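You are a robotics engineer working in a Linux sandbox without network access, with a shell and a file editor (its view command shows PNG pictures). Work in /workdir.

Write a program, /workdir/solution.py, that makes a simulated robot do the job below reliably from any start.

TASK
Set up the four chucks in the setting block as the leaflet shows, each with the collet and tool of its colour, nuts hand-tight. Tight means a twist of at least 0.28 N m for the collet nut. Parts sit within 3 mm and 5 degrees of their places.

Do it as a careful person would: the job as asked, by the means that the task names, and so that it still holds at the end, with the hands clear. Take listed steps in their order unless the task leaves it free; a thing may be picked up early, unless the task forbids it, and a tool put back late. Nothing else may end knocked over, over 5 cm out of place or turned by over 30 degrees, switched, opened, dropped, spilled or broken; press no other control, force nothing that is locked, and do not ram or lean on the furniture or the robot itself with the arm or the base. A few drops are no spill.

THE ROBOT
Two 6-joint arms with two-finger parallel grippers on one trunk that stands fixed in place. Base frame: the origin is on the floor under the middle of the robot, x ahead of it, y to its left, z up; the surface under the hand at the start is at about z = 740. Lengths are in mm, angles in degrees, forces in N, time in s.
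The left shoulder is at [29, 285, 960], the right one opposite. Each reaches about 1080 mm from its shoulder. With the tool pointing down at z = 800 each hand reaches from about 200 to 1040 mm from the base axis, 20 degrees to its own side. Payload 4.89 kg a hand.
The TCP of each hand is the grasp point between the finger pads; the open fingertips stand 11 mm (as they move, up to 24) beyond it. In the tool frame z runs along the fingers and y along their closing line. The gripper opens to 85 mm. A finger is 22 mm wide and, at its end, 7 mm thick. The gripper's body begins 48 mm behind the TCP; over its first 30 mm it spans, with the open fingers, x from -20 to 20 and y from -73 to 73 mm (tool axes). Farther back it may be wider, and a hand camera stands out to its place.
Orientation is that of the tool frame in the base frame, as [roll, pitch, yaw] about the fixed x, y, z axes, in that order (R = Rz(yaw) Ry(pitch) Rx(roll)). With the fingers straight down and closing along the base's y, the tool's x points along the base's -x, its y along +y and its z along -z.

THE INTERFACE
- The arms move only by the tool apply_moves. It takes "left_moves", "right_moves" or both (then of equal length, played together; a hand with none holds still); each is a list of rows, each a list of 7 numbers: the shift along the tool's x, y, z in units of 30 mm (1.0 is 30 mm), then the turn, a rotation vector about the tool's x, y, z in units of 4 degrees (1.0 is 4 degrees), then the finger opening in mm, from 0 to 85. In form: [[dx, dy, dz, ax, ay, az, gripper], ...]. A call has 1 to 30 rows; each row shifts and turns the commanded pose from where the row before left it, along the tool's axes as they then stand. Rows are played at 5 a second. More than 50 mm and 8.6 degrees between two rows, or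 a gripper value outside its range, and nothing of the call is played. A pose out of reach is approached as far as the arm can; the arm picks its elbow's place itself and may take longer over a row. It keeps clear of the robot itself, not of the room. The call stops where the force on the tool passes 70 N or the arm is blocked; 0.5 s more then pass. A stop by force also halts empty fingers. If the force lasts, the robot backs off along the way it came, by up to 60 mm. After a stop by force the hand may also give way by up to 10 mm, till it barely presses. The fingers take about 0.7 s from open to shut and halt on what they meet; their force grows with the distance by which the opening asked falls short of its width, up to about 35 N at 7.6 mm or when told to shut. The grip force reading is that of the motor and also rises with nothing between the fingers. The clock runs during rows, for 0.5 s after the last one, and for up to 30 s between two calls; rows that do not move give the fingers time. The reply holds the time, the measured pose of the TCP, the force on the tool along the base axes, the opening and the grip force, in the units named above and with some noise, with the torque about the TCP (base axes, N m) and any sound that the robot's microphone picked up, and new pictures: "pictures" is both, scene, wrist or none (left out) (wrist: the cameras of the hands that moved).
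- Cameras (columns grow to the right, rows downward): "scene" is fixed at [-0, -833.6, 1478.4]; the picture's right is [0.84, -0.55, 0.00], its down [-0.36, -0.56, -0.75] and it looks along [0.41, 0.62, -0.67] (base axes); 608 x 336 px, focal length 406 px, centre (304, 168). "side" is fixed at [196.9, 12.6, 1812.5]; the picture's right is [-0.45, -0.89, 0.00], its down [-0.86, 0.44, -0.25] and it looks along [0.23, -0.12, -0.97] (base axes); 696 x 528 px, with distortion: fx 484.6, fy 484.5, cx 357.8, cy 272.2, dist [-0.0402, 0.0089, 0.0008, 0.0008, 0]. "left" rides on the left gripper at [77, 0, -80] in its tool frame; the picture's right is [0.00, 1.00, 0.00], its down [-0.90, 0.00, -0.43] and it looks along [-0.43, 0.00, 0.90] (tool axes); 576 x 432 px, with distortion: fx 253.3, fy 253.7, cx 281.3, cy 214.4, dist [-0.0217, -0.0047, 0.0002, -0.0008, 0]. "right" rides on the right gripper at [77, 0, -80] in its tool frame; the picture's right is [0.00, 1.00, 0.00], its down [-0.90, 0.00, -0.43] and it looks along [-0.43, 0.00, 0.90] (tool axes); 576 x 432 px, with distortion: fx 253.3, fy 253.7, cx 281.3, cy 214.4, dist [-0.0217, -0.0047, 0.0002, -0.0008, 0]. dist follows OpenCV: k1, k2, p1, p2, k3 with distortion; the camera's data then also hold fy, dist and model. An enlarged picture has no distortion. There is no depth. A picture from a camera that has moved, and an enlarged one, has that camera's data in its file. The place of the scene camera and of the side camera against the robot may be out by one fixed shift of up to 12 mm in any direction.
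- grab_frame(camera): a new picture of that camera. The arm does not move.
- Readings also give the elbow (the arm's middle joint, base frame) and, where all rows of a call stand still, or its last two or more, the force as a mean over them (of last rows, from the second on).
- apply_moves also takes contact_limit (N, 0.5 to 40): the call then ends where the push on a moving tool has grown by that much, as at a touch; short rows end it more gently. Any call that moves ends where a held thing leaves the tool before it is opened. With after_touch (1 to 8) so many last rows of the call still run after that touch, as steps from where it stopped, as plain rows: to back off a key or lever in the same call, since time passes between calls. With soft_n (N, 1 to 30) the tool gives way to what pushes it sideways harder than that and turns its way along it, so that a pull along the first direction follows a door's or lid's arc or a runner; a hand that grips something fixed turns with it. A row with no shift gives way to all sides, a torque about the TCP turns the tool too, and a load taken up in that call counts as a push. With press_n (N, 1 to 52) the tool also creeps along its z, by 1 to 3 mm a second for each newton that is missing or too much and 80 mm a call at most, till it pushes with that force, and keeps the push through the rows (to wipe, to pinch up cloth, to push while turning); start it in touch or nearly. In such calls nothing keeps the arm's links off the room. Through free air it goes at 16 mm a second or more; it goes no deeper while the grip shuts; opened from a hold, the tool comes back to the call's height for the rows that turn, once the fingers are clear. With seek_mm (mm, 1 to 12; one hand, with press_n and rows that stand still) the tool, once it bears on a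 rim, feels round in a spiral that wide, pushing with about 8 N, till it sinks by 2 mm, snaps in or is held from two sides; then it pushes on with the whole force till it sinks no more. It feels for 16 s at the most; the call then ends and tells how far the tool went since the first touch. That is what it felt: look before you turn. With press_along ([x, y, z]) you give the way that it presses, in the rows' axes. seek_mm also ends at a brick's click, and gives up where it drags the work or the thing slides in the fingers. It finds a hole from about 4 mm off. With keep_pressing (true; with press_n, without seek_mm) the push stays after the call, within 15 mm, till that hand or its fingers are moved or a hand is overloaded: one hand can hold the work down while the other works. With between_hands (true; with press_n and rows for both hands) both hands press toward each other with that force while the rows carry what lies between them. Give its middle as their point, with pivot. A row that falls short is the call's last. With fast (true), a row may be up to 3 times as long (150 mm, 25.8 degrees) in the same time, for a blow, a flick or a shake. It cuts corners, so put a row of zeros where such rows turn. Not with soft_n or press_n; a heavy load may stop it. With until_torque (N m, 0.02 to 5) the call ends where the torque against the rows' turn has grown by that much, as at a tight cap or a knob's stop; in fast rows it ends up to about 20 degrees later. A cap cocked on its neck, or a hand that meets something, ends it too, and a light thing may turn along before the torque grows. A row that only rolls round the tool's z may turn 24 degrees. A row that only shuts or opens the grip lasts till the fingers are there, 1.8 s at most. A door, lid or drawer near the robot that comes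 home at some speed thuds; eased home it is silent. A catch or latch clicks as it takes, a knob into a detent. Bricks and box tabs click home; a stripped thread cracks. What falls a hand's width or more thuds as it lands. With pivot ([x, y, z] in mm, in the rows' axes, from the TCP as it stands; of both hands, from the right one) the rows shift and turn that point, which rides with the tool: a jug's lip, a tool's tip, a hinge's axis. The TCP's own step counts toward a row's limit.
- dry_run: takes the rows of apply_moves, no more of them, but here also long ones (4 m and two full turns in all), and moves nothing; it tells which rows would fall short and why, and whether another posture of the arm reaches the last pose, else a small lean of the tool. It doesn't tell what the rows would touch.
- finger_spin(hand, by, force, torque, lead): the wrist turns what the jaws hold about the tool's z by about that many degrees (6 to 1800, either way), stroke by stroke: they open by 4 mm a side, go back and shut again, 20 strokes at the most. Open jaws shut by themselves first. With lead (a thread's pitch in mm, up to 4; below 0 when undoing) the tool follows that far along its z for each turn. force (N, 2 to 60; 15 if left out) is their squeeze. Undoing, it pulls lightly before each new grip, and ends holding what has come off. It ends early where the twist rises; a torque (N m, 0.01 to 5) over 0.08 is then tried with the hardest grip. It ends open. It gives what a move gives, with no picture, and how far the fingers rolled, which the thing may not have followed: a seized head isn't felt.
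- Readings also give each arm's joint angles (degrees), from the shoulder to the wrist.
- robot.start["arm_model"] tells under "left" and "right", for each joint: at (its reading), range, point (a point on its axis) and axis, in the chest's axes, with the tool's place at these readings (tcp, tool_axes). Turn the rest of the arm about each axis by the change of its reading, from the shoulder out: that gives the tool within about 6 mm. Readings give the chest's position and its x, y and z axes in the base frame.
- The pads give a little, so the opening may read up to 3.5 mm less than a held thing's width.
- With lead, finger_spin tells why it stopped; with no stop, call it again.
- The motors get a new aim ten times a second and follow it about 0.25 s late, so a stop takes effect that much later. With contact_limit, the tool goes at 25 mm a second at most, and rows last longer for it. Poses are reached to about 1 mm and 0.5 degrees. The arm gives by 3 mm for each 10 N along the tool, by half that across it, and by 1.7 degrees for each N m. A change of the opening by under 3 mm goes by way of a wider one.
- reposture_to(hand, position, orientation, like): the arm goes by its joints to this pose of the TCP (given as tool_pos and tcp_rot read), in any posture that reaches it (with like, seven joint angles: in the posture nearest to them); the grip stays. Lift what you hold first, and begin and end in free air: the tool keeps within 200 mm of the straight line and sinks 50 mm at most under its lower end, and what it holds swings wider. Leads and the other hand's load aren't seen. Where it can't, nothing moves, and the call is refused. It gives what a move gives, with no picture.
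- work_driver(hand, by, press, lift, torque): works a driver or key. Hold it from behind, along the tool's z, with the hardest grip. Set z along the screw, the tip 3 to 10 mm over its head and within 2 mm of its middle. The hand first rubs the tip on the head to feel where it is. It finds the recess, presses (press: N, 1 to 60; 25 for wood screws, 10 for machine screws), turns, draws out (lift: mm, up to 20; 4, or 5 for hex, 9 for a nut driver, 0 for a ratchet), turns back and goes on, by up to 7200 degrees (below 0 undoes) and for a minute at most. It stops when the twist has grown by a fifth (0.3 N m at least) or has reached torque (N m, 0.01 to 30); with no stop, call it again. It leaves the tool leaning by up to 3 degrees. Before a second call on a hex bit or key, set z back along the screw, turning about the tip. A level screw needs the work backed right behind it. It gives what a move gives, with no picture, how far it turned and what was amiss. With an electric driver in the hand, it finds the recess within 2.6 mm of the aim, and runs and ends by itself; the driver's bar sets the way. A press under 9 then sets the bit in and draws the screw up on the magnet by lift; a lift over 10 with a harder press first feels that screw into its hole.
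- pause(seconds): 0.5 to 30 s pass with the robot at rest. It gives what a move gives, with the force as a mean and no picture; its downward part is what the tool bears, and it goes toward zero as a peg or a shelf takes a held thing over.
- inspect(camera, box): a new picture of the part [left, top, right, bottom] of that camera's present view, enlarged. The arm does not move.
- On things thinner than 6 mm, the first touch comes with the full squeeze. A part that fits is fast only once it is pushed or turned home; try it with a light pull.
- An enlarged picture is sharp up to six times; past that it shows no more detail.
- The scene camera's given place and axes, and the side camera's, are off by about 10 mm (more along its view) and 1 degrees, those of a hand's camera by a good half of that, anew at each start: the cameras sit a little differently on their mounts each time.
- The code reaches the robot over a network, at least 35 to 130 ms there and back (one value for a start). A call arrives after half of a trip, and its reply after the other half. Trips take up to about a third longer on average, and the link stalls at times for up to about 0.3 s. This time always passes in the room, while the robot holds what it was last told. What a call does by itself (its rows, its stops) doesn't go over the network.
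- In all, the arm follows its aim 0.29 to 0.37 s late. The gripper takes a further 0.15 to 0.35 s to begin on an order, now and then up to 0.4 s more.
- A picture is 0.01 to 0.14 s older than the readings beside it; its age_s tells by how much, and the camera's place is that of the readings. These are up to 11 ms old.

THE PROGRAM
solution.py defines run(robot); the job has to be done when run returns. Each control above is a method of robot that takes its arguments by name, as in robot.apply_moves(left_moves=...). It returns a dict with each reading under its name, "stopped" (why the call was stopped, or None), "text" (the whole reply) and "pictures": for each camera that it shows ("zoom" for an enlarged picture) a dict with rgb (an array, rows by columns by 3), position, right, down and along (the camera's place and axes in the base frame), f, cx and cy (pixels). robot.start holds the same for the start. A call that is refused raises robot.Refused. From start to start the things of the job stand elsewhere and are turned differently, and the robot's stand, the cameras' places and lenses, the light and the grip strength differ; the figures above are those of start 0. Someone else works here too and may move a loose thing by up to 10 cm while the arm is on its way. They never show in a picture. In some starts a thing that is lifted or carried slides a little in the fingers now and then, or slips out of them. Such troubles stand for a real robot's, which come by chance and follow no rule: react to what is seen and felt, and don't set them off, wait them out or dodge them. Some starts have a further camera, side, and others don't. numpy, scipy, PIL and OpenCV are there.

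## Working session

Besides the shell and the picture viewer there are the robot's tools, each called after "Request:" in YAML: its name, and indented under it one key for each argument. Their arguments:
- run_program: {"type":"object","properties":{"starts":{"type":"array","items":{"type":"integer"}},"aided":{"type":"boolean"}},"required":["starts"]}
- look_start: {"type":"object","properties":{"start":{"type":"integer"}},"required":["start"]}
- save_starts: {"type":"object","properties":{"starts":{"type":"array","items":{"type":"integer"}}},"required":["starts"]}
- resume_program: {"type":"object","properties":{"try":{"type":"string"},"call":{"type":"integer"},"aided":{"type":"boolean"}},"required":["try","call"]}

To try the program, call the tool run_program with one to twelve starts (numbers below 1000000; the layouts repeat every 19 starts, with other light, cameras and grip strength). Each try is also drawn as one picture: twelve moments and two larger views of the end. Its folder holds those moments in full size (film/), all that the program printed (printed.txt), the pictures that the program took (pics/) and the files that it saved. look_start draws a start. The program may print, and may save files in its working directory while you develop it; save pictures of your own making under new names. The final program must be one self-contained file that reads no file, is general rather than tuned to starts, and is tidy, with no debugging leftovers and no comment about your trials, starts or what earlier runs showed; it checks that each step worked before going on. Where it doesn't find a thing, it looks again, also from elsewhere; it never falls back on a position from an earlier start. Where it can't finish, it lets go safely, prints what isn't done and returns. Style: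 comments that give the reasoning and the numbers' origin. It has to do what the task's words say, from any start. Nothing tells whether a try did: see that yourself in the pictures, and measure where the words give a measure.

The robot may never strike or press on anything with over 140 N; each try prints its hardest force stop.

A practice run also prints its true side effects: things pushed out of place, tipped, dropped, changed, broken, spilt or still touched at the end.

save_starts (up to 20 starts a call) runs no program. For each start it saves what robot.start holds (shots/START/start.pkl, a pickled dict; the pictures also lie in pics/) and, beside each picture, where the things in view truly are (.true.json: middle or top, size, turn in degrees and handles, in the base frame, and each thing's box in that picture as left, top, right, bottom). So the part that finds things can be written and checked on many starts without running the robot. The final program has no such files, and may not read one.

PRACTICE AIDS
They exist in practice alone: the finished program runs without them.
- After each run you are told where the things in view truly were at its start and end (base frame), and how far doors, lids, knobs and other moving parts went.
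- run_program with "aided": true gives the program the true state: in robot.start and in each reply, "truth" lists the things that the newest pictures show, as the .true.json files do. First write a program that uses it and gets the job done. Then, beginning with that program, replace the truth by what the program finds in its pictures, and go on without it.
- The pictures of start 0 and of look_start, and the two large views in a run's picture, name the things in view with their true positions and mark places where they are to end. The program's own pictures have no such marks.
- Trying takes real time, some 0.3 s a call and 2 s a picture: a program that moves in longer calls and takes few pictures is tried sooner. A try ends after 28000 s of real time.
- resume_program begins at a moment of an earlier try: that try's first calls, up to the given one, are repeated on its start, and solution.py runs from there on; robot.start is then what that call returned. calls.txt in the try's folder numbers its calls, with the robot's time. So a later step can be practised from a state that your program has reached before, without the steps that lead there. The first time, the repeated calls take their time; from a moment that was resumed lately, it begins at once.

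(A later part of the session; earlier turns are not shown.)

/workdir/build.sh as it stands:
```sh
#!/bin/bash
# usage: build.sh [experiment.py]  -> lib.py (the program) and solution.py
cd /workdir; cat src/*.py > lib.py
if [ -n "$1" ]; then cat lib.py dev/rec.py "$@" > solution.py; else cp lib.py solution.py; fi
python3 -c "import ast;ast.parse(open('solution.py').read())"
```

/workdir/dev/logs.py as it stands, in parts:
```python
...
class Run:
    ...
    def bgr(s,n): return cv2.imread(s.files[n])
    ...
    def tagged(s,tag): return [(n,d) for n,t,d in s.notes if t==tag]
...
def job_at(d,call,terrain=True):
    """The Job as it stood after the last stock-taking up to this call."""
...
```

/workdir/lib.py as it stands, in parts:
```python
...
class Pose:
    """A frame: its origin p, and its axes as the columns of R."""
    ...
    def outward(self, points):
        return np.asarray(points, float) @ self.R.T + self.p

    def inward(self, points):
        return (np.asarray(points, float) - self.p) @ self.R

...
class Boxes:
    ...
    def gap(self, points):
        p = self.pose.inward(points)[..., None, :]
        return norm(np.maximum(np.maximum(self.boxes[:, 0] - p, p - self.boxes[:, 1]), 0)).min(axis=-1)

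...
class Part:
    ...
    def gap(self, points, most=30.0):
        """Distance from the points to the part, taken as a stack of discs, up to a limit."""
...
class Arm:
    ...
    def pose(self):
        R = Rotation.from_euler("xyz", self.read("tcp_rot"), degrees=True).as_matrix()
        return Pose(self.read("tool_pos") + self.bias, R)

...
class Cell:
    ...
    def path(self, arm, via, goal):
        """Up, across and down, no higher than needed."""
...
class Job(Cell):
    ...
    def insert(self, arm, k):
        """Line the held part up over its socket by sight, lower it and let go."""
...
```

```bash
cd /workdir && cat src/25_colour.py src/30_fit.py src/35_shapes.py src/40_block.py
```

```text
# ---------------------------------------------------------------- telling materials apart

MATERIALS = COLOURS + ("dark", "steel")
DARK, STEEL, WOOD, IN_SIGHT = 4, 5, 6, 7


def hues(tone):
    return tone[..., ::2] - tone[..., 1:2]


def wood_hue(views, points):
    """The commonest hue at these points of the bench: the wood, as this camera shows it."""
    found = np.vstack([hues(tones(sample(view.rgb, view.project(points)[None])[0]))[view.sees(points)]
                       for view in views])
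    hue = np.median(found, axis=0)
    for _ in range(5):
        hue = np.average(found, axis=0, weights=np.exp(-(norm(found - hue) / 0.12) ** 2))
    return hue


def materials(view):
    """How much each pixel looks like each material, from 0 to 255, and last whether it shows the room.

    Against the wood, grey lies at hue (-0.19, 0.32) and the four paints beyond the limits below.
    Steel mirrors its surroundings, so it may well look like wood.
    """
    tone = tones(view.rgb)
    u, v = np.moveaxis(hues(tone) - view.arm.wood.astype(np.float32), 2, 0)
    woody = (np.hypot(u, v) < 0.08) & (view.rgb[..., 0] > 50)
    shade = float(np.median(tone[woody, 0]) if woody.mean() > 0.03 else np.log(150)) - tone[..., 0]
    red = ramp(u, 0.15, 0.4) * ramp(abs(v - 0.12), 0.45, 0.3)
    yellow = ramp(v, -0.22, -0.45) * ramp(abs(u), 0.3, 0.15)
    green = ramp(-u - 0.6 * v, 0.12, 0.35) * ramp(u, -0.15, -0.3) * ramp(v, 0.4, 0.25)
    blue = ramp(v - u / 2, 0.46, 0.6) * ramp(u, -0.1, -0.2)
    bare = 1 - np.maximum.reduce([red, yellow, green, blue])
    wood = ramp(abs(v + 0.07), 0.3, 0.2) * ramp(u, 0.25, 0.15) * ramp(shade, 0.8, 0.5) * bare
    dark = ramp(shade + np.clip(v, 0, 0.3), 0.25, 0.5) * (1 - wood) * bare
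    steel = bare - wood / 2
    return np.dstack([np.uint8(255 * layer) for layer in (red, yellow, green, blue, dark, steel, wood, view.open_mask())])


# ---------------------------------------------------------------- fitting shapes to edges

# How each material stands out from wood and steel, as weights of the tones R, G and B.
CONTRAST = np.array([(1, -0.6, -0.4), (0.45, 0.45, -0.9), (-0.9, 1, -0.1), (-0.8, 0, 0.8),
                     (-0.6, -0.3, -0.1), (0, 0, 0)])


class Outline:
    """Edge points of a model: where each is, how it runs, which way is out and what lies inside."""

    def __init__(self, table=np.zeros((0, 10))):
        self.table = table

    points = property(lambda self: self.table[:, 0:3])
    tangents = property(lambda self: self.table[:, 3:6])
    outward = property(lambda self: self.table[:, 6:9])
    materials = property(lambda self: self.table[:, 9].astype(int))

    def add(self, points, tangents, outward, material):
        rows = np.empty((len(points), 10))
        rows[:, 0:3], rows[:, 3:6], rows[:, 6:9], rows[:, 9] = points, tangents, outward, material
        self.table = np.vstack([self.table, rows])

    def add_line(self, a, b, outward, material, gap):
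        a, b = np.array(a, float), np.array(b, float)
        n = max(1, round(norm(b - a) / gap))
        self.add(a + np.outer((np.arange(n) + 0.5) / n, b - a), unit(b - a), unit(outward), material)

    def only(self, chosen):
        return Outline(self.table[chosen])

    def thinned(self, most):
        return self.only(slice(None, None, 1 + len(self.table) // most))

    def drawn(self, view, pose):
        """Its pixels, the directions along and out of it there, and the pixels to a mm."""
        world = pose.outward([self.points, self.points + self.tangents / 10, self.points + self.outward / 10])
        pixels, ahead, out = view.project(world)
        along = unit(ahead - pixels)
        across = along[:, ::-1] * (1, -1)
        across *= np.where(((out - pixels) * across).sum(axis=1) < 0, -1, 1)[:, None]
        return pixels, along, across, view.f / max(view.eye.inward(world[0].mean(axis=0))[2], 1)


def find_edges(view, pose, outline, reach):
    """For each outline point, the best edge within `reach` mm across it.

    Returns the visible points, the edges' pixels, their normals, weights from 0 to 1, the pixels
    to a mm and whether a contrast was expected there.
    """
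    outline = outline.only(view.sees(pose.outward(outline.points)))
    points, contrast = outline.points, CONTRAST[outline.materials]
    if len(points) < 5:
        return None
    pixels, along, across, scale = outline.drawn(view, pose)
    span = max(reach * scale, 2.0)
    s = np.arange(-np.ceil(span) - 2.5, np.ceil(span) + 2.6, 0.5)
    line = pixels[:, None] + s[:, None] * across[:, None]
    rgb = sum(sample(view.rgb, line + k * along[:, None]) for k in (-1.5, 0, 1.5)) / 3
    # The steepest change gives the place; the change of tone tells whether it is the right edge.
    slope, s = norm(rgb[:, 5:-3] - rgb[:, 3:-5]), s[4:-4]
    fall = np.einsum("nsc,nc->ns", tones(rgb[:, :-8]) - tones(rgb[:, 8:]), contrast)
    marked = contrast.any(axis=1)
    merit = slope * np.where(marked[:, None], ramp(fall, 0.04, 0.3), 0.5)
    peak = (slope[:, 1:-1] >= slope[:, :-2]) & (slope[:, 1:-1] > slope[:, 2:])
    merit = merit[:, 1:-1] * peak
    best = (merit * np.exp(-0.5 * (s[1:-1] / span) ** 2)).argmax(axis=1)
    n = np.arange(len(best))
    a, b, c = (slope[n, best + k] for k in range(3))
    offset = s[best + 1] + np.clip(0.25 * (a - c) / np.minimum(a - 2 * b + c, -1e-6), -0.25, 0.25)
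    weight = ramp(merit[n, best], 2.0, 10.0)        # grey levels a pixel; grain stays under 2
    return points, pixels + offset[:, None] * across, across, weight, scale, marked


def fit_edges(outline_from, place, spread, views, reaches, x=None):
    """Move a model until its outline lies on the pictures' edges.

    `place` turns the unknowns into the model's pose and `spread` says how far each may stray.
    Returns the pose and the share of the marked outline that found its edge.
    """
    spread = np.array(spread, float)
    x = 0 * spread if x is None else x.copy()
    for reach in reaches:
        pose = place(x)
        found = [(view, find_edges(view, pose, outline_from(pose.inward(view.eye.p)), reach))
                 for view in views]
        found = [(view, *edges) for view, edges in found if edges]
        if not found:
            return pose, 0.0
        weight = np.concatenate([f[4] for f in found])
        marked = np.concatenate([f[6] for f in found])
        # An edge is good to a third of the search width, and to half a pixel at best.
        slack = np.concatenate([np.full(len(f[1]), max(reach * f[5] / 3, 0.5)) for f in found])

        def misses(x):
            pose = place(x)
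            return np.concatenate([((view.project(pose.outward(points)) - pixels) * across).sum(axis=1)
                                   for view, points, pixels, across, *_ in found]) / slack

        miss = misses(x)
        slopes = np.array([(misses(x + 0.01 * e) - miss) / 0.01 for e in np.eye(len(x))]).T
        change = 0 * x
        for _ in range(6):
            # Neighbouring points err together, so about five of them count as one.
            w = weight / (1 + (miss + slopes @ change) ** 2) / 5
            change = -np.linalg.solve(slopes.T @ (slopes * w[:, None]) + np.diag(spread ** -2),
                                      slopes.T @ (w * miss) + x / spread ** 2)
        x += change
    on_edge = (abs(miss + slopes @ change) < 2) & (weight > 0.1)
    return place(x), float(on_edge[marked].sum() / max(marked.sum(), 20))


# ---------------------------------------------------------------- the parts' shapes

class Shape:
    """A turned part. Its frame has the origin at the foot and z along the axis, as it is fitted.

    The profile lists corners (height, radius, material of the stretch that follows).
    """

    def __init__(self, kind, colour, profile, seat, hold, lying):
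        self.kind, self.colour = kind, colour
        self.name = f"{colour} {kind}" if colour else kind
        self.z, self.r = np.array([corner[:2] for corner in profile], float).T
        self.materials = np.array([MATERIALS.index(corner[2]) for corner in profile[:-1]])
        self.length, self.radius = self.z.max(), self.r.max()
        self.seat = seat        # the foot's height above the block's top when in place
        self.hold = hold        # the stretch of the axis where the pads may grip
        self.lying = lying      # tilts in which it comes to rest on its side
        self.width = 2 * self.radius_at(np.linspace(*hold, 9)).max()
        self.mark = self.materials.min()        # what it is spotted by: its colour, or being dark
        marked = np.flatnonzero(self.materials[:-1] == self.mark)[0]
        self.mark_height = (self.z[marked] + self.z[marked + 2]) / 2 if colour else self.length / 2
        run = np.stack([np.diff(self.z), np.diff(self.r)], axis=1)
        self.run = unit(run)
        counts = np.where(abs(run[:, 0]) > 1.5, np.ceil(norm(run) / 2), 0).astype(int)
        self.stretch = np.repeat(np.arange(len(run)), counts)
        self.share = np.concatenate([(np.arange(n) + 0.5) / n for n in counts])
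        counts = np.clip(self.r[1:-1] * 3, 8, 48).astype(int)
        self.corner = np.repeat(np.arange(1, len(run)), counts)
        self.spoke = heading(np.concatenate([np.arange(n) * 360 / n for n in counts]))

    def radius_at(self, z):
        return np.interp(z, self.z + 1e-6 * np.arange(len(self.z)), self.r, left=0, right=0)

    def outline(self, eye):
        """The silhouette and the borders between materials, as seen from `eye` (part frame)."""
        dz, dr = self.run.T
        # Flanks: the two lines on each cone along which the sight grazes it.
        k = self.stretch
        graze = (self.r[k] + dr[k] / dz[k] * (eye[2] - self.z[k])) / max(norm(eye[:2]), 1e-6)
        k, share, graze = (a[abs(graze) < 1] for a in (k, self.share, graze))
        spoke = heading(bearing(eye) + np.degrees(np.r_[np.arccos(graze), -np.arccos(graze)]))
        k, share = np.tile(k, 2), np.tile(share, 2)
        z, r = ((a[k] + share * (a[k + 1] - a[k]))[:, None] for a in (self.z, self.r))
        outline = Outline()
        outline.add(r * spoke + z * Z, dr[k, None] * spoke + dz[k, None] * Z, spoke, self.materials[k])

        # Rims: where one of two stretches faces away, or where the material changes.
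        k, spoke = self.corner, self.spoke
        points = self.r[k, None] * spoke + self.z[k, None] * Z
        out, up = spoke @ eye - self.r[k], eye[2] - self.z[k]
        below, above = (dz[j] * out - dr[j] * up > 0 for j in (k - 1, k))
        convex = dr[k - 1] * dz[k] > dz[k - 1] * dr[k]
        lower, upper = self.materials[k - 1], self.materials[k]
        inside = np.where(below & (~above | (lower < upper)), k - 1, k)
        away = (dr[inside, None] * spoke + dz[inside, None] * Z) * np.where(inside < k, 1, -1)[:, None]
        shown = ((below != above) & convex) | (below & above & (lower != upper))
        outline.add(points[shown], np.cross(Z, spoke[shown]), away[shown], self.materials[inside[shown]])
        return outline.only(~self.hides(eye, outline.points))

    def hides(self, eye, points):
        """Test each sight line at the height of every corner and where it comes nearest the axis."""
        sight = eye - points + 1e-9
        nearest = -(points * sight)[:, :2].sum(axis=1) / norm(sight[:, :2]) ** 2
        t = np.c_[(self.z - points[:, 2:]) / sight[:, 2:], nearest]
        cut = points[:, None] + t[..., None] * sight[:, None]
        solid = np.c_[np.tile(self.r, (len(t), 1)), self.radius_at(cut[:, -1, 2])]
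        return ((t > 1e-4) & (t < 1) & (norm(cut[..., :2]) < solid - 0.1)).any(axis=1)

    @cached_property
    def surface(self):
        z = np.linspace(0.1, self.length - 0.1, int(self.length / 4))[:, None, None]
        return (z * Z + self.radius_at(z) * heading(np.arange(0, 360, 30))).reshape(-1, 3)

    def placed(self, mark, axis):
        return Pose(mark - axis * self.mark_height, swing(Z, axis))

    def resting(self, xy, tilt, azimuth=0.0):
        """Its pose with the mark over xy and its lowest point on the bench."""
        R = turn(Z * azimuth) @ turn(Y * tilt)
        return Pose(np.r_[xy[:2] - R[:2, 2] * self.mark_height, TABLE - self.lowest(R[2, 2])], R)

    def lowest(self, rise):
        """Height of its lowest point over the foot's middle, given the axis' upward part."""
        return (self.z * rise - self.r * np.sqrt(max(1 - rise ** 2, 0))).min()


# The profiles were measured in enlarged pictures; they agree with a BT30 chuck for ER25 collets.

def chuck(colour):
    profile = [(0, 0, "dark"), (0, 4, "dark"), (1.2, 5.5, "dark"), (4.5, 5.5, "dark"), (6.5, 3.3, "dark"),
               (12.2, 3.3, "dark"), (12.2, 8.2, "dark"), (16.8, 8.2, "steel"), (66, 15.9, "dark"),
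               (66, 23, "dark"), (70.5, 23, "dark"), (72.5, 19.5, "dark"), (74.5, 19.5, "dark"),
               (77, 23, "dark"), (81.6, 23, "dark"), (82, 16.85, colour), (91, 16.85, colour),
               (91, 15.85, "steel"), (112.8, 15.85, "steel"), (114, 15, "steel"), (114, 0)]
    return Shape("chuck", colour, profile, seat=-66, hold=(93, 113), lying=(76, 90, 102))


def collet(colour, bore):
    profile = [(0, 0, "steel"), (0, 8.9, "steel"), (19.5, 11.95, colour), (27.7, 13.05, colour),
               (34, 10.7, colour), (34, bore / 2 + 1.2, "steel"), (34, 0)]
    return Shape("collet", colour, profile, seat=25, hold=(23, 31), lying=(82,))


def tool(colour, shank, working_end, hold=(42, 52), lying=(86, 94)):
    r = shank / 2
    profile = [(0, 0, "steel"), (0, r, "steel"), (41, r, colour), (41, r + 3, colour),
               (52.6, r + 3, colour)] + working_end
    return Shape("tool", colour, profile, seat=25, hold=hold, lying=lying)


CHUCKS = [chuck(colour) for colour in COLOURS]
COLLETS = [collet(colour, bore) for colour, bore in zip(COLOURS, (6, 8, 10, 12))]
NUT = Shape("nut", None, [(0, 0, "dark"), (0, 19.8, "dark"), (1.3, 20.9, "dark"), (23, 20.9, "dark"),
                          (25, 19.3, "dark"), (25, 0)], seat=44, hold=(3, 23), lying=(90,))
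TOOLS = [
    tool("red", 6, [(53, 2.7, "steel"), (56, 1.5, "steel"), (84.4, 1.5, "red"), (86, 2.8, "red"),
                    (88, 2.8, "red"), (90, 1, "red"), (90, 0)]),
    tool("yellow", 8, [(53, 4, "yellow"), (97.8, 4, "yellow"), (100, 0)]),
    tool("green", 10, [(53, 5, "steel"), (96, 5, "steel"), (97, 4, "steel"), (97, 0)]),
    tool("blue", 12, [(53, 5.5, "steel"), (60, 5.5, "steel"), (63, 10.5, "steel"), (70.5, 10.5, "steel"),
                      (80, 0)], hold=(62, 71), lying=(86,))]


# ---------------------------------------------------------------- the setting block

class Block(Boxes):
    """The setting block. Its frame lies mid-way on the socket rings' top, y toward socket T1."""

    TOP = TABLE + 72.0
    PITCH = 78.0
    KEY = 5.5

    def __init__(self, pose):
        body, foot_plate = ((-34, -156, -72), (34, 156, -3.3)), ((-38, -176, -72), (38, 176, -68))
        super().__init__(pose, (body, foot_plate))

    def socket(self, k):
        return self.pose.outward([0, (1.5 - k) * self.PITCH, 0])

    @classmethod
    def spot(cls, view, around=None):
        """Match the block's top (dark holes and keys on a light face) in one view."""
        step = 2.0
        if around is None:
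            grid, yaws = level_grid((150, -800), (1150, 800), step, cls.TOP), np.arange(-42, 43, 2)
        else:
            grid = level_grid(around.p - 200, around.p + 200, step, cls.TOP)
            yaws = [bearing(around.R[:, 0])]
        pixels = view.project(grid)
        valid = sample(view.open_mask(), pixels, cv2.BORDER_CONSTANT)
        # The blue channel sets the light grey block off against both holes and wood.
        shade = tones(sample(view.rgb, pixels)[..., 2])
        shade = (shade - cv2.blur(shade * valid, (41, 41)) / (cv2.blur(valid, (41, 41)) + 1e-3)) * valid
        best = (-1, None)
        for yaw in yaws:
            R = turn(Z * yaw)
            x, y, _ = np.moveaxis(level_grid((-170, -170), (171, 171), step, 0) @ R, 2, 0)
            face = ((abs(x) < 32) & (abs(y) < 150)).astype(np.float32)
            y = wrap(y - cls.PITCH / 2, cls.PITCH)
            light = (np.hypot(x, y) > 17) & ((abs(x) > 7) | (abs(y) > 26))
            pattern = ((light - light[face > 0].mean()) * face).astype(np.float32)
            # The added grain keeps plain surfaces from matching by chance.
            energy = cv2.matchTemplate(shade ** 2 + 0.01, face, cv2.TM_CCORR)
            match = cv2.matchTemplate(shade, pattern, cv2.TM_CCORR) / np.sqrt(energy * (pattern ** 2).sum())
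            i, j = np.unravel_index(match.argmax(), match.shape)
            if match[i, j] > best[0]:
                best = (match[i, j], Pose(grid[i + 85, j + 85], R))
        return best

    @classmethod
    def outline(cls, eye):
        """The block's crisp edges as seen from `eye` (block frame): long edges and key tops."""
        outline = Outline()
        for x in (-34.1, 34.1):
            outline.add_line([x, -140, -3.2], [x, 140, -3.2], X * x, STEEL, gap=5)
        for y in (np.arange(4) - 1.5) * cls.PITCH:
            for key in (Y * (y - 22), Y * (y + 22)):
                for out, half, wide in ((X, 7.25, 4), (-X, 7.25, 4), (Y, 4, 7.25), (-Y, 4, 7.25)):
                    middle, along = key + out * half, np.cross(out, Z) * (wide - 1.5)
                    # Where a key's side faces the camera, its outline is its foot, not its top.
                    middle[2] = 0 if (eye - middle) @ out > 0 else cls.KEY
                    outline.add_line(middle - along, middle + along, out, DARK, gap=1.2)
            # Only the near side of a socket's mouth is crisp; the far side shades off into the bore.
            rim = heading(np.r_[-48:49:6, 132:229:6])
            rim = rim[rim @ unit(eye - Y * y) > -0.15]
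            outline.add(Y * y + 16.9 * rim, np.cross(rim, Z), rim, DARK)
        return outline


def calibrate(block, views):
    """Fit the block's pose, each camera's seat and the second arm's offset to views of the block."""
    arms = list(dict.fromkeys(view.arm for view in views))
    rough = block.pose
    # What the task says of the cameras' seats (6 mm, 0.6 degrees) bounds the fit.
    spread = np.r_[50, 50, 1, 10, np.tile([6, 6, 6, 0.8, 0.8, 0.8, 1, 1, 1], len(arms))]

    def place(x):
        block.pose = Pose(rough.p + x[:3], turn(Z * x[3]) @ rough.R)
        for arm, own in zip(arms, x[4:].reshape(-1, 9)):
            arm.mount, arm.bias = MOUNT @ Pose(own[:3], turn(own[3:6])), own[6:].copy()
        return block.pose

    # The cameras start up to 10 mm out, too far for edges, so whole matches come first.
    place(0 * spread)
    marks = []
    for view in views:
        seen = Block.spot(view, rough)[1]
        middle = seen.inward(view.on_level(view.size / 2, Block.TOP))
        marks.append((view, middle, view.size / 2))

    def misses(x):
        pose = place(x)
        return np.concatenate([(view.on_level(pixel, pose.p[2]) - pose.outward(mark))[:2]
                               for view, mark, pixel in marks] + [x / spread, x[3:4]])

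    x = least_squares(misses, 0 * spread, loss="soft_l1").x
    return fit_edges(Block.outline, place, spread, views, (3, 2.5, 2, 1.5, 1, 1, 0.7, 0.7), x)[1]
```

```bash
cd /workdir && cat src/42_search.py dev/trace.py dev/inject.py dev/rec.py dev/logs.py dev/ed.py
```

```text
# ---------------------------------------------------------------- finding loose parts

def agreement(view, outline, pose, shifts=np.zeros((1, 3)), copies=1):
    """How well a view bears an outline out, for each shift and each of the outline's copies.

    Returns the support and the count of its points, apart for coloured, dark and steel edges.
    """
    pixels, _, across, scale = outline.drawn(view, pose)
    middle = pose.outward(outline.points.mean(axis=0))
    pixels = pixels + (view.project(middle + shifts) - view.project(middle))[:, None]

    def probe(distance):
        x, y = np.moveaxis(np.clip(pixels + distance * across + 0.5, 0, view.size - 1).astype(int), 2, 0)
        index = y * view.size[0] + x
        layers = [view.looks.take(index * (IN_SIGHT + 1) + k) / 255 for k in (outline.materials, WOOD, IN_SIGHT)]
        return layers + [tones(view.rgb.reshape(-1, 3).take(index, axis=0))]

    inner, _, seen, tone = probe(-max(1.8, 1.5 * scale))
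    outer, wood, seen_too, other_tone = probe(max(2.2, 2 * scale))
    group = np.maximum(outline.materials - DARK + 1, 0)
    # A grey edge counts for most against the wood, since fixtures are full of grey edges.
    edge = ramp(norm(tone - other_tone), 0.06, 0.25) * (1 + wood) / 2
    support = inner * np.where(group == 0, 1 - outer, edge)
    sums = (np.stack([support, 0 * support + 1]) * seen * seen_too).reshape(2, len(shifts), copies, -1)
    return sums @ np.eye(3)[group[:sums.shape[3]]]


def overall(support, count):
    weight = ramp(count, 0, 8) * (1, 1, 0.5)
    return (weight * support / np.maximum(count, 1)).sum(axis=-1) / np.maximum(weight.sum(axis=-1), 1)


def likeness(shape, pose, views, shifts=np.zeros((1, 3))):
    """How much the views look like the shape in this pose, from 0 to 1, for each of the shifts."""
    sums = np.zeros((2, len(shifts), 1, 3))
    for view in views:
        outline = shape.outline(pose.inward(view.eye.p))
        outline = outline.only(view.sees(pose.outward(outline.points)))
        if len(outline.table):
            sums += agreement(view, outline, pose, shifts)
    return overall(*sums).squeeze()[()]


def blobs(shape, view):
    """Middles of the patches that have the look and about the size of the shape's mark."""
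    mask = (view.shows(shape.mark) > 127).astype(np.uint8)
    scale = view.f / (view.eye.p[2] - TABLE - 25)
    if not shape.colour:
        # A nut's patch can merge with other dark things, but stays a bulge of its own.
        depth = cv2.distanceTransform(ndimage.binary_fill_holes(mask).astype(np.uint8), cv2.DIST_L2, 5) / scale
        peak = depth >= ndimage.maximum_filter(depth, int(14 * scale))
        mask = (peak & (depth > 8) & (depth < 36)).astype(np.uint8)
    _, labels, stats, middles = cv2.connectedComponentsWithStats(mask)
    area = stats[:, cv2.CC_STAT_AREA] / (scale * 2 * shape.radius_at(shape.mark_height)) ** 2
    fits = (area > (0.07 if shape.colour else 0)) & (area < 5) & (norm(stats[:, 2:4]) < 100 * scale)
    # A patch that runs out of sight may be the plug of a long cable.
    fits[labels[ndimage.minimum_filter(view.looks[..., IN_SIGHT], 3) == 0]] = False
    return middles[fits & view.sees(view.on_level(np.nan_to_num(middles), TABLE))]


def nearest_views(views, point, most):
    views = [view for view in views if view.frames(view.project(point), 12)
             and view.looks[(*view.project(point)[::-1].astype(int), IN_SIGHT)]]
    return sorted(views, key=lambda view: norm(view.eye.p - point) / view.f)[:most]


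def refine(shape, pose, views, reaches, shift=4.0, lift=2.0, swivel=8.0, tip=4.0):
    """Fit a part's pose to the views; the last four say how far it may be out (mm, degrees)."""
    mark = pose.outward(Z * shape.mark_height)
    across = unit(np.cross(Z, pose.axis) + 1e-6 * X)
    if abs(pose.axis[2]) > 0.9:
        swivel = tip

    def place(x):
        return pose.turned(turn(across * x[3] + np.cross(pose.axis, across) * x[4]), mark).shifted(x[:3])

    return fit_edges(shape.outline, place, (shift, shift, lift, tip, swivel), views, reaches)


def search(shape, views, allowed):
    """Likely poses of a shape that rests on the bench, as (likeness, pose), best first."""
    reach = 16 if shape.kind == "chuck" else 5
    guesses = []
    # Tools cannot stand on their tips, and which way up a nut is shows only from near by.
    for tilt in (0,) + (180,) * (shape.kind in ("chuck", "collet")) + shape.lying:
        standing = tilt in (0, 180)
        azimuths = [0] if standing else np.arange(0, 360, 10)
        span, step = (reach, 2.5) if standing else (reach / 2, reach / 2)
        shifts = level_grid((-span, -span), (span + 1, span + 1), step, 0).reshape(-1, 3)
        height = shape.resting(0 * X, tilt).outward(Z * shape.mark_height)[2]
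        seeds = np.vstack([view.on_level(blobs(shape, view), height) for view in views])
        seeds = seeds[allowed(seeds)]
        # A lying part looks much the same from anywhere above, so one fan of outlines serves.
        fan = Outline()
        top = shape.outline(shape.resting(0 * X, tilt).inward(Z * (TABLE + 400))).thinned(90)
        for pose in (shape.resting(0 * X, tilt, azimuth) for azimuth in azimuths):
            fan.add(pose.outward(top.points), top.tangents @ pose.R.T, top.outward @ pose.R.T, top.materials)
        while len(seeds):
            same = norm(seeds - seeds[0]) < 4 + reach / 2
            seed, seeds = seeds[same].mean(axis=0), seeds[~same]
            chosen, pose = nearest_views(views, seed, 6 if standing else 3), shape.resting(seed, tilt)
            if len(chosen) < 2:
                continue
            scores = overall(*sum(
                agreement(view, shape.outline(pose.inward(view.eye.p)), pose, shifts) if standing else
                agreement(view, fan, Pose(seed * (1, 1, 0)), shifts, len(azimuths)) for view in chosen))
            i, j = np.unravel_index(scores.argmax(), scores.shape)
            guesses.append((scores[i, j], seed + shifts[i], tilt, azimuths[j]))

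    found, tried = [], []
    for score, mark, tilt, azimuth in best_first(guesses):
        if score < 0.3 or len(tried) >= (5 if shape.colour else 14):
            break
        pose = shape.resting(mark, tilt, azimuth)
        if any(norm(mark - other) < 12 and angle(pose.axis, axis) < 40 for other, axis in tried):
            continue
        tried += [(mark, pose.axis)]
        chosen = nearest_views(views, mark, 6)
        pose, _ = refine(shape, pose, chosen, (5, 4, 3), tip=0.5 if tilt in (0, 180) else 6)
        found.append((likeness(shape, pose, chosen), pose))
    return best_first(found)


def sightings(shape, views, allowed):
    """Points at any height where several views agree on a patch like the shape's mark, best first."""
    patches = [blobs(shape, view) for view in views]
    points = np.vstack([view.on_level(pixels, TABLE + z)
                        for view, pixels in zip(views, patches) for z in range(6, 180, 3)])
    points = points[allowed(points)]
    votes, voters = np.zeros((2, len(points)))
    for view, pixels in zip(views, patches):
        miss = norm(view.project(points)[:, None] - pixels).min(axis=1, initial=1e3)
        votes += np.exp(-(miss * norm(points - view.eye.p) / view.f / (2 + shape.radius / 2)) ** 2)
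        voters += view.sees(points)
    scores, found = (votes - 1) / (voters + 1), []
    while scores.max(initial=0) > 0.1:
        found.append(points[scores.argmax()])
        scores[norm((points - found[-1]) * (1, 1, 0.4)) < 25] = 0
    return found


def orient(shape, mark, views):
    """The best (likeness, pose) for a shape whose mark is about here, however it is turned."""
    cube = np.array(list(product((-1, 0, 1), repeat=3)), float)

    def scored(mark, axis, step):
        scores = likeness(shape, shape.placed(mark, axis), views, cube * step)
        return scores.max(), mark + cube[scores.argmax()] * step, axis

    def narrowed(_, mark, axis):
        for degrees, step in ((12, 3), (8, 2), (4, 1)):
            cone = unit(Z + np.radians(degrees) * heading(np.arange(0, 360, 60))) @ swing(Z, axis).T
            _, mark, axis = best_first(scored(mark, each, step) for each in [axis, *cone])[0]
        pose, _ = refine(shape, shape.placed(mark, axis), views, (3, 2, 1.5, 1), lift=4, tip=8)
        return likeness(shape, pose, views), pose

    # Directions about 22 degrees apart, and then a closer search round the six best that differ.
    axes = [turn(Z * azimuth) @ turn(Y * tilt) @ Z for tilt in np.arange(0, 181, 22.5)
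            for azimuth in np.linspace(0, 360, 1 + int(15 * np.sin(np.radians(tilt))), endpoint=False)]
    starts = []
    for start in best_first(scored(mark, axis, 1 + shape.radius / 5) for axis in axes):
        if len(starts) < 6 and all(angle(start[2], other[2]) > 35 for other in starts):
            starts.append(start)
    return best_first(narrowed(*start) for start in starts)[0]


def right_way_round(pose, views):
    """A nut's pose with its axis toward the end with the small hole (8 mm radius; the thread has 16)."""
    flipped, evidence = pose @ Pose(Z * NUT.length, turn(X * 180)), 0
    radii = np.arange(5, 18.1, 0.5)
    for view, (end, sign) in product(views, ((pose, 1), (flipped, -1))):
        face = end.outward(Z * NUT.length + radii[:, None, None] * heading(np.arange(0, 360, 10)))
        facing = unit(view.eye.p - face[0, 0]) @ end.axis
        if facing > 0.2:
            tone = tones(sample(view.rgb, view.project(face)))
            edges = norm(tone[3:] - tone[:-3]).clip(0, 0.3) * view.sees(face[-1])
            # The inner circle outdoes the outer one by 0.2 on the top face and by -0.07 on the other.
            evidence += sign * facing * ((edges[:8].max(axis=0) - edges[-8:].max(axis=0)).mean() - 0.04)
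    return pose if evidence >= 0 else flipped

# ---- development tracing (not part of the final program)
import os, traceback
cv2.setNumThreads(1)
np.set_printoptions(precision=1, suppress=True, linewidth=200)
_out = open('out.txt', 'w'); _R = [None]; _J = [None]; _depth = [0]
def _fmt(x):
    if isinstance(x, Pose):
        if x.axis[2] < -0.02 : l, y = lean_and_yaw(x.R); return '%s l%.0f@%.0f y%.0f' % (x.p, norm(l), bearing(-x.axis), y)
        return '%s t%.1f@%.0f' % (x.p, angle(x.axis, Z), bearing(x.axis))
    if isinstance(x, Part): return '<%s %s>' % (x.shape.name, _fmt(x.pose))
    if isinstance(x, (Shape, Arm)): return x.name
    if isinstance(x, Plan): return 'Plan(%s %s o%d)' % (x.arm.name, _fmt(x.take), x.opening)
    if isinstance(x, (list, tuple)): return '[%d]' % len(x) if len(x) > 3 else '(' + ', '.join(map(_fmt, x)) + ')'
    if isinstance(x, (float, np.floating)): return '%.2f' % x
    if isinstance(x, (Cell, Planner, View, Boxes)) or callable(x): return ''
    return str(x)[:70]
def _say(*a):
    r = _R[0]; t = max([a_.reply['t'] for a_ in _J[0].arms]) if _J[0] else 0
    print('%4d %4.0f %s' % (r.n, t, ' ' * _depth[0]), *a, file=_out, flush=True)
def _wrap(owner, name, after=None, before=True):
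    f = getattr(owner, name) if owner else globals()[name]
    def g(*a, **k):
        head = name + ' ' + ' '.join(_fmt(x) for x in list(a) + list(k.values()))
        if before: _say(head)
        _depth[0] += 1; c = _time.process_time()
        try: r = f(*a, **k)
        except Exception as e:
            _say('!!', name, repr(e)); raise
        finally: _depth[0] -= 1
        c = _time.process_time() - c
        extra = after(r, *a, **k) if after else ''
        if r is not None or extra or not before: _say('=' + name if before else head, '->', _fmt(r), extra or '', 'cpu%.0f' % c if c > 2 else '')
        return r
    if owner: setattr(owner, name, g)
    else: globals()[name] = g
def _state(job):
    P = lambda p: (p.shape.name, p.pose.p, p.pose.R)
    if job.block: _R[0].note('state', block=(job.block.pose.p, job.block.pose.R), arms={a.name: (a.mount.p, a.mount.R, a.bias, a.wood) for a in job.arms},
               loose=[P(p) for p in job.loose], stacks=[[P(p) for p in s] for s in job.stacks])
def _stock(r, job, views):
    _R[0].note('stock', views=[v.n for v in views]); _state(job)
    return '%d: ' % len(job.loose) + ' '.join(_fmt(p) for p in job.loose if p.pose.axis[2] < .99 or abs(p.pose.p[2] - 741.5) > 3.5)
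def _fit(r, outline, place, spread, views, *a):
    owner = getattr(outline, '__self__', None)
    _R[0].note('fit', shape=getattr(owner, 'name', 'block'), views=[v.n for v in views], p=r[0].p, R=r[0].R, share=r[1]); return getattr(owner, 'name', 'block')
_vi = View.__init__
def _view_init(s, *a): _vi(s, *a); s.n = _R[0].n
View.__init__ = _view_init
_ji = Job.__init__
def _job_init(s, *a): _ji(s, *a); _J[0] = s
Job.__init__ = _job_init
_fe = fit_edges; _quiet = [0]
def fit_edges(*a):
    r = _fe(*a)
    if not _quiet[0]: _say('fit', _fit(r, *a), _fmt(r))
    return r
def _hush(f):
    def g(*a):
        _quiet[0] += 1
        try: return f(*a)
        finally: _quiet[0] -= 1
    return g
search = _hush(search); orient = _hush(orient); Job.check_grip = _hush(Job.check_grip)
_wrap(None, 'orient', None, False)
def _grip(r, j, a, views):
    _R[0].note('fit', shape=a.held.shape.name, views=[v.n for v in views], p=a.load.pose.p, R=a.load.pose.R, share=0)
    was = _was[0]; d = a.held.handle - was.handle
    return 'slid %s swung %.1f like %.2f' % (d, angle(was.pose.axis, a.held.pose.axis), likeness(a.held.shape, a.load.pose, views))
_was = [None]; _cg = Job.check_grip
def _check(j, a, v): _was[0] = copy(a.held); return _cg(j, a, v)
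Job.check_grip = _check; _wrap(Job, 'check_grip', _grip, False)
for _n in 'find_block survey examine park take put_down make_room drag drop_over_keys start_nut tighten hunt recover bring'.split(): _wrap(Job, _n)
_wrap(Job, 'take_stock', _stock, False); _wrap(Planner, 'plans', None, False); _wrap(Job, 'hover', lambda r, j, a, k: _fmt(a.pose), False)
_wrap(Job, 'sight', lambda r, j, a, k: _fmt(a.load), False); _wrap(Job, 'height_over_seat', None, False); _wrap(Job, 'stroke', None, False)
_wrap(Arm, 'feel_to', lambda r, a, *x, **k: _fmt(a.load.pose if a.held else a.pose), False)
_wrap(None, 'calibrate', lambda r, b, v: _fmt(b.pose) + str([((MOUNT.inverse() @ a.mount).p, a.bias) for a in _J[0].arms]), False)
_ob = Arm.objection
def _objection(a, p):
    r = _ob(a, p)
    if r: _say('objection', a.name, _fmt(p[-1]), r[:200].replace('\n', ' '))
    return r
Arm.objection = _objection
_run = run
_at = Job.attempt
def _attempt(j, *a):
    if _time.time() - _R[0].t0 > LIMIT: raise Trouble('dev time limit')
    return _at(j, *a)
Job.attempt = _attempt; LIMIT = 3000; Job.TRIES = 4
def run(robot):
    _R[0] = Recorder(robot)
    try: _run(_R[0])
    except Exception:
        _say(traceback.format_exc()); raise
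    finally: _say('END cpu %.0f wall %.0f' % (_time.process_time(), _time.time() - _R[0].t0))
# ---- development: drop parts on purpose, to exercise the recovery
import random as _rnd
LIMIT = 6500; Job.TRIES = 6
_todo = {}
def _plan_drops(seed):
    g = _rnd.Random(seed)
    for name in g.sample([s.name for s in TOOLS], 3) + g.sample([s.name for s in CHUCKS], 1) + g.sample([s.name for s in COLLETS], 1) + ['nut']:
        _todo[name] = g.uniform(0.15, 1.0)
_play = Arm.play; _carry = [False]; _hv = Job.hover
def _hover(j, a, k):
    _carry[0] = True
    try: return _hv(j, a, k)
    finally: _carry[0] = False
Job.hover = _hover
def _playing(a, poses, **o):
    if _carry[0] and a.held and a.held.shape.name in _todo:
        n = max(1, int(_todo.pop(a.held.shape.name) * len(poses)))
        while n > 26:
            _play(a, poses[:20]); poses = poses[20:]; n -= 20
        part = (poses + poses[-1:] * 4)[:n + 3]
        rows = a.rows(part)
        for row in list(rows.values())[0][n:]: row[6] = round(a.held.shape.width + 7)
        a.reply = a.robot.apply_moves(**rows); a.aim = part[-1]
        _say('DROP', _fmt(a.load), n, len(poses))
        name, a.held = a.held.shape.name, None
        _play(a, [a.aim.shifted(Z * 15), a.aim.shifted(Z * 30)]); a.set_grip(0)
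        raise Trouble(f'dev drop of {name}')
    return _play(a, poses, **o)
Arm.play = _playing
def _no_tighten(j, k): j.tight[k] = True
Job.tighten = _no_tighten
_run2 = run
def run(robot):
    _plan_drops(str(robot.start['left_tool_pos']) + str(robot.start['right_force']))
    _run2(robot)


# ---- development recorder (not part of the final program)
import pickle as _pk, time as _time
class Recorder:
    def __init__(s, robot):
        s._r = robot; s.Refused = robot.Refused; s.start = robot.start; s.n = 0
        s._f = open('log.pkl', 'wb'); s._put('start', {}, robot.start); s.t0 = _time.time()
    def _put(s, name, kw, out):
        o = {k: v for k, v in out.items() if k != 'pictures'}
        o['pictures'] = {c: {k: v for k, v in p.items() if k != 'rgb'} for c, p in out.get('pictures', {}).items()}
        o['wall'] = _time.time(); o['cpu'] = _time.process_time()
        _pk.dump((s.n, name, kw, o), s._f); s._f.flush()
    def note(s, tag, **data):
        _pk.dump((s.n, 'note', tag, data), s._f); s._f.flush()
    def __getattr__(s, name):
        def call(**kw):
            out = getattr(s._r, name)(**kw); s.n += 1; s._put(name, kw, out)
            return out
        return call
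import pickle,glob,cv2,numpy as np,json
np.set_printoptions(precision=2,suppress=True,linewidth=190)
def folder(r): return glob.glob('/workdir/runs/%03d_*'%r)[0] if isinstance(r,int) else r
def load(r):
    f=open(folder(r)+'/log.pkl','rb');L=[]
    while True:
        try:L.append(pickle.load(f))
        except EOFError:break
    return L
import sys; sys.path.insert(0,'/workdir')
import lib
class Rb:
    Refused=Exception
class Run:
    """Rebuilds the arms and every hand-camera View of a recorded run."""
    def __init__(s,r):
        s.dir=folder(r); s.L=load(r); s.robot=Rb(); s.robot.start=s.L[0][3]
        s.arms={h:lib.Arm(s.robot,h) for h in('left','right')}
        s.shots={}; s.notes=[]; last=s.robot.start; s.replies={}
        for n,name,kw,o in s.L:
            if name=='note': s.notes.append((n,kw,o)); continue
            if 'left_tool_pos' in o: last=o
            s.replies[n]=last
            if name in('grab_frame','inspect') and kw['camera'] in s.arms:
                c=list(o['pictures'])[0]; s.shots[n]=(kw['camera'],c,o['pictures'][c],last)
        fs=[f for f in glob.glob(s.dir+'/pics/*.png') if not f.split('/')[-1].startswith('000_')]
        fs.sort(key=lambda f:int(f.split('/')[-1].split('_')[0])); fs=fs[max(0,len(fs)-len(s.shots)):]
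        if len(fs)!=len(s.shots): print('pictures',len(fs),'shots',len(s.shots))
        s.files=dict(zip(s.shots,fs))
    def bgr(s,n): return cv2.imread(s.files[n])
    def view(s,n):
        h,c,p,rep=s.shots[n]; a=s.arms[h]; a.reply=rep
        b=s.bgr(n); v=lib.View(dict(p,rgb=b[:,:,::-1]),a); v.bgr=b; v.n=n
        return v
    def tagged(s,tag): return [(n,d) for n,t,d in s.notes if t==tag]
    def views(s,tag): return [s.view(n) for n,d in s.tagged(tag)]
def calibrated(d):
    r=Run(d); pose,c=pickle.load(open('/workdir/cal006.pkl','rb'))[d]
    for h,(m,b) in c.items(): r.arms[h].mount,r.arms[h].bias=m,b
    r.block=lib.Block(pose); r.sv=r.views('survey')
    G=lib.level_grid(pose.p-[260,450,0],pose.p+[0,450,0],15,740).reshape(-1,3)
    for a in r.arms.values(): a.wood=lib.wood_hue([v for v in r.sv if v.arm is a],G)
    r.truth=list({str(dd['truth']['centre']):dd['truth'] for n,dd in r.tagged('part')}.values())
    return r
def matim(v):
    m=lib.materials(v)[...,:6]
    return np.clip(m[...,:5]@np.array([(-200,-200,55),(-200,55,55),(-200,30,-200),(55,-200,-200),(-200,-200,-200.)])+m[...,5:]*200+(1-m[...,5:])*[90,130,160],0,255).astype('u1')
def draw(v,items,s=1.5,im=None):
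    if im is None: im=cv2.resize((255*(np.clip(v.rgb[...,::-1],0,255)/255.)**.7).astype('u1'),None,fx=s,fy=s,interpolation=cv2.INTER_CUBIC)
    for pose,ol in items:
        P=pose.outward(ol(pose.inward(v.eye.p)).points);P=P[v.sees(P)]
        for u in (v.project(P)+.5)*s-.5: cv2.circle(im,tuple(np.round(u).astype(int).tolist()),1 if s*v.f>900 else 0,(255,0,255),-1)
    return im
def shape_of(name):
    if 'nut' in name: return lib.NUT
    k=[c in name.split('-')[0] for c in lib.COLOURS].index(True)
    return (lib.CHUCKS if 'chuck' in name else lib.COLLETS if 'collet' in name else lib.TOOLS)[k]
SH={s.name:s for s in lib.CHUCKS+lib.COLLETS+lib.TOOLS+[lib.NUT]}
def job_at(d,call,terrain=True):
    """The Job as it stood after the last stock-taking up to this call."""
    r=Run('/workdir/runs/'+d); j=lib.Job(r.robot); j.arms=[r.arms['right'],r.arms['left']]
    n,st=[x for x in r.tagged('state') if x[0]<=call][-1]
    j.block=lib.Block(lib.Pose(*st['block']))
    for h,(p,R,b,w) in st['arms'].items(): a=r.arms[h]; a.mount,a.bias,a.wood=lib.Pose(p,R),b,w
    P=lambda x:lib.Part(SH[x[0]],lib.Pose(*x[1:]))
    j.loose=[P(x) for x in st['loose']]; j.stacks=[[P(x) for x in s] for s in st['stacks']]
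    j.sv=[r.view(k) for k in [x for x in r.tagged('stock') if x[0]<=call][-1][1]['views']]
    if terrain: j.terrain=lib.Terrain(j.block,j.sv,j.loose+j.fitted)
    return r,j
def ortho(j,s=1):
    t=j.terrain; G=lib.level_grid(t.low,t.low+np.r_[t.height.shape,0]*t.STEP,2./s,740); im=np.zeros(G.shape,'u1'); best=np.full(G.shape[:2],1e9)
    for v in j.sv:
        px=v.project(G); ok=lib.sample(v.open_mask(),px,cv2.BORDER_CONSTANT)>.9; d=np.where(ok,lib.norm((G-v.eye.p)[...,:2]),1e9); m=d<best; best[m]=d[m]; im[m]=lib.sample(v.bgr,px)[m]
    h=cv2.resize(t.height.astype('f4'),im.shape[1::-1],interpolation=cv2.INTER_NEAREST); c=cv2.applyColorMap((255*np.sqrt(h/280)).astype('u1'),cv2.COLORMAP_TURBO); c[h==0]=im[h==0]//2
    return np.hstack([im[::-1,::-1],c[::-1,::-1]])
import re
def sub(path, old, new):
    path='/workdir/src/'+path+'.py'; s=open(path).read()
    assert s.count(old)==1, (path, s.count(old), old[:60])
    open(path,'w').write(s.replace(old,new))
def between(path, first, upto, new):
    """replace from `first` up to (not including) `upto` (None: end of file)"""
    path='/workdir/src/'+path+'.py'; s=open(path).read()
    assert s.count(first)==1,(path,s.count(first),first)
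    i=s.index(first); j=s.index(upto,i+1) if upto else len(s)
    open(path,'w').write(s[:i]+new+s[j:])
```

```bash
cd /workdir && ./build.sh && cp lib.py bak/lib_015b.py && ls runs | grep '^01[45]' | tr '\n' ' '; echo; for d in runs/015_start*; do echo == $d; grep -a "!! make_room" $d/out.txt | cut -c1-130 | head -8; done; cat dev/t_plan.py | head -40; cat dev/tr.sh
```

```text
014_start209 014_start211 014_start212 014_start216 014_start219 014_start220 014_start222 014_start224 014_start225 014_start226 015_start229 015_start232 015_start233 015_start234 015_start236 015_start237 015_start240 015_start242 015_start243 015_start246 
== runs/015_start229
1688 2262    !! make_room Trouble("the blue tool lies out of the fingers' reach")
1769 2344    !! make_room Trouble("the blue tool lies out of the fingers' reach")
1850 2427    !! make_room Trouble("the blue tool lies out of the fingers' reach")
1931 2511    !! make_room Trouble("the blue tool lies out of the fingers' reach")
== runs/015_start232
 764  940    !! make_room Trouble('something is in the way of the yellow collet')
 853 1038    !! make_room Trouble('something is in the way of the yellow collet')
 942 1134    !! make_room Trouble('something is in the way of the yellow collet')
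1032 1231    !! make_room Trouble('something is in the way of the yellow collet')
1121 1327    !! make_room Trouble('something is in the way of the yellow collet')
1746 2074    !! make_room Trouble("the green tool lies out of the fingers' reach")
1926 2263    !! make_room Trouble("the green tool lies out of the fingers' reach")
2007 2342    !! make_room Trouble("the green tool lies out of the fingers' reach")
== runs/015_start233
1245 1675    !! make_room Trouble("the red tool lies out of the fingers' reach")
1454 1919    !! make_room Trouble("the red tool lies out of the fingers' reach")
1535 2002    !! make_room Trouble("the red tool lies out of the fingers' reach")
1616 2083    !! make_room Trouble("the yellow tool lies out of the fingers' reach")
1697 2164    !! make_room Trouble("the yellow tool lies out of the fingers' reach")
1778 2245    !! make_room Trouble("the red tool lies out of the fingers' reach")
1859 2325    !! make_room Trouble("the red tool lies out of the fingers' reach")
1940 2408    !! make_room Trouble("the yellow tool lies out of the fingers' reach")
== runs/015_start234
 321  408    !! make_room Trouble('something is in the way of the yellow chuck')
 609  755    !! make_room Trouble('something is in the way of the yellow chuck')
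1078 1311    !! make_room Trouble('something is in the way of the yellow chuck')
1950 2408    !! make_room Trouble('the nut slipped out of the fingers')
== runs/015_start236
1468 1871    !! make_room Trouble('the fingers did not close on the blue tool')
1638 2035    !! make_room Trouble("the blue tool lies out of the fingers' reach")
1819 2218    !! make_room Trouble("the blue tool lies out of the fingers' reach")
== runs/015_start237
== runs/015_start240
== runs/015_start242
== runs/015_start243
== runs/015_start246
import sys;sys.path.insert(0,'dev')
from logs import *
from lib import *
import time
Arm.objection=lambda a,p:''
Job.examine=lambda j,p:print('examine',p.shape.name,p.mark,p.pose.axis) or True
for s in map(int,sys.argv[1:]):
  r=calibrated(f'runs/006_start{s}');j=Job(r.robot);j.arms=[r.arms['right'],r.arms['left']];j.block=r.block
  t=time.time();j.take_stock(r.sv);o=['start %d %d %.0fs'%(s,len(j.loose),time.time()-t)];t=time.time()
  for shapes in (CHUCKS,COLLETS,[NUT]*4,TOOLS):
    for k in sorted(range(4),key=lambda k:not any(p.standing for p in j.loose if p.shape is shapes[k])):
        sh=shapes[k];part=min([p for p in j.loose if p.shape is sh],key=lambda p:norm(p.mark-j.block.socket(k)))
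        P=Planner(j,part,j.seat_goals(k,sh));ps=P.plans()
        f=lambda x:'%.0f/%.0f'%(angle(x.axis,-Z),lean_and_yaw(x.R)[1])
        if ps:
            p=ps[0];put=P.puts(p.arm,sagged(Part(sh,p.grip),p.take.R,sh.steepest),p.take.R,1)[0][1];g=j.clearance(p.take.outward(hand_points(p.opening)),P.others)
        if not ps or g<7 or angle(p.take.axis,-Z)>20 or not part.standing: o.append('%s%s %s'%(sh.name,'(L)'*int(not part.standing),'NONE' if not ps else '%s %s>%s g%.0f'%(p.arm.name[0],f(p.take),f(put),g)))
        j.loose.remove(part);j.stacks[k].append(Part(sh,j.seat(k,sh).shifted(-3*Z*(sh is NUT))))
  print(' | '.join(o),'%.0fs'%(time.time()-t),flush=True)
#!/bin/bash
awk -v a=$2 -v b=$3 '$1>=a && $1<=b' /workdir/runs/$1/out.txt | sed -E 's/  +/ /g; s/\[ /[/g; s/^ ?([0-9]+) [0-9]+ /\1 /; s/hand would fall short://' | grep -v "^[0-9]* =" | cut -c1-${4:-150}
```

```bash
cd /workdir && cat > dev/cases.py <<'E'
import sys;sys.path.insert(0,'dev')
from logs import *
from lib import *
CASES=[('015_start229',1688,'blue tool'),('015_start232',755,'yellow collet'),('015_start232',1926,'green tool'),('015_start233',1454,'red tool'),('015_start233',1697,'yellow tool'),('015_start234',600,'yellow chuck'),('015_start236',1638,'blue tool')]
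def case(i):
    d,c,name=CASES[i]; r,j=job_at(d,c)
    p=[p for p in j.loose if p.shape.name==name][0]
    fits=[x for n,x in r.tagged('fit') if n<=c and x['shape']==name and len(x['views'])>=2]
    f=fits[-1]; p.pose=Pose(f['p'],f['R']); return r,j,p,f['views']
if __name__=='__main__':
  ims=[]
  for i in range(len(CASES)):
    r,j,p,vs=case(i); b=j.block.pose
    print(CASES[i],'foot',b.inward(p.pose.p),'head',b.inward(p.pose.outward(Z*p.shape.length)),'terr',j.terrain.gap(p.surface).min())
    ims.append(np.hstack([cv2.resize(r.bgr(n)[::-1,::-1],(256,192)) for n in (vs*2)[:3]]))
  ims+=[ims[0]*0]*(len(ims)%2)
  cv2.imwrite('v/p.png',np.vstack([np.hstack(ims[k:k+2]) for k in range(0,len(ims),2)]))
E
python3 dev/cases.py
```

```text
('015_start229', 1688, 'blue tool') foot [ -47.1  -129.18  -66.27] head [-61.42 -50.75 -59.65] terr 3.655174621782108
('015_start232', 755, 'yellow collet') foot [-0.24 38.71 28.06] head [-0.29 38.88 62.06] terr 31.41221489607453
('015_start232', 1926, 'green tool') foot [127.06  93.25 -64.28] head [ 98.97   0.41 -64.66] terr 11.379864692687988
('015_start233', 1454, 'red tool') foot [-52.19 106.61 -67.65] head [-43.67 196.19 -65.93] terr 3.6039330697284915
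('015_start233', 1697, 'yellow tool') foot [-132.33 -288.91  -65.44] head [-123.11 -189.34  -65.74] terr 15.217765808105469
('015_start234', 600, 'yellow chuck') foot [-213.69  112.46   41.81] head [-213.5   112.37  -72.19] terr 80.98627471923828
('015_start236', 1638, 'blue tool') foot [-187.12 -341.18  -54.05] head [-189.35 -261.38  -48.83] terr 8.677932739257812
```

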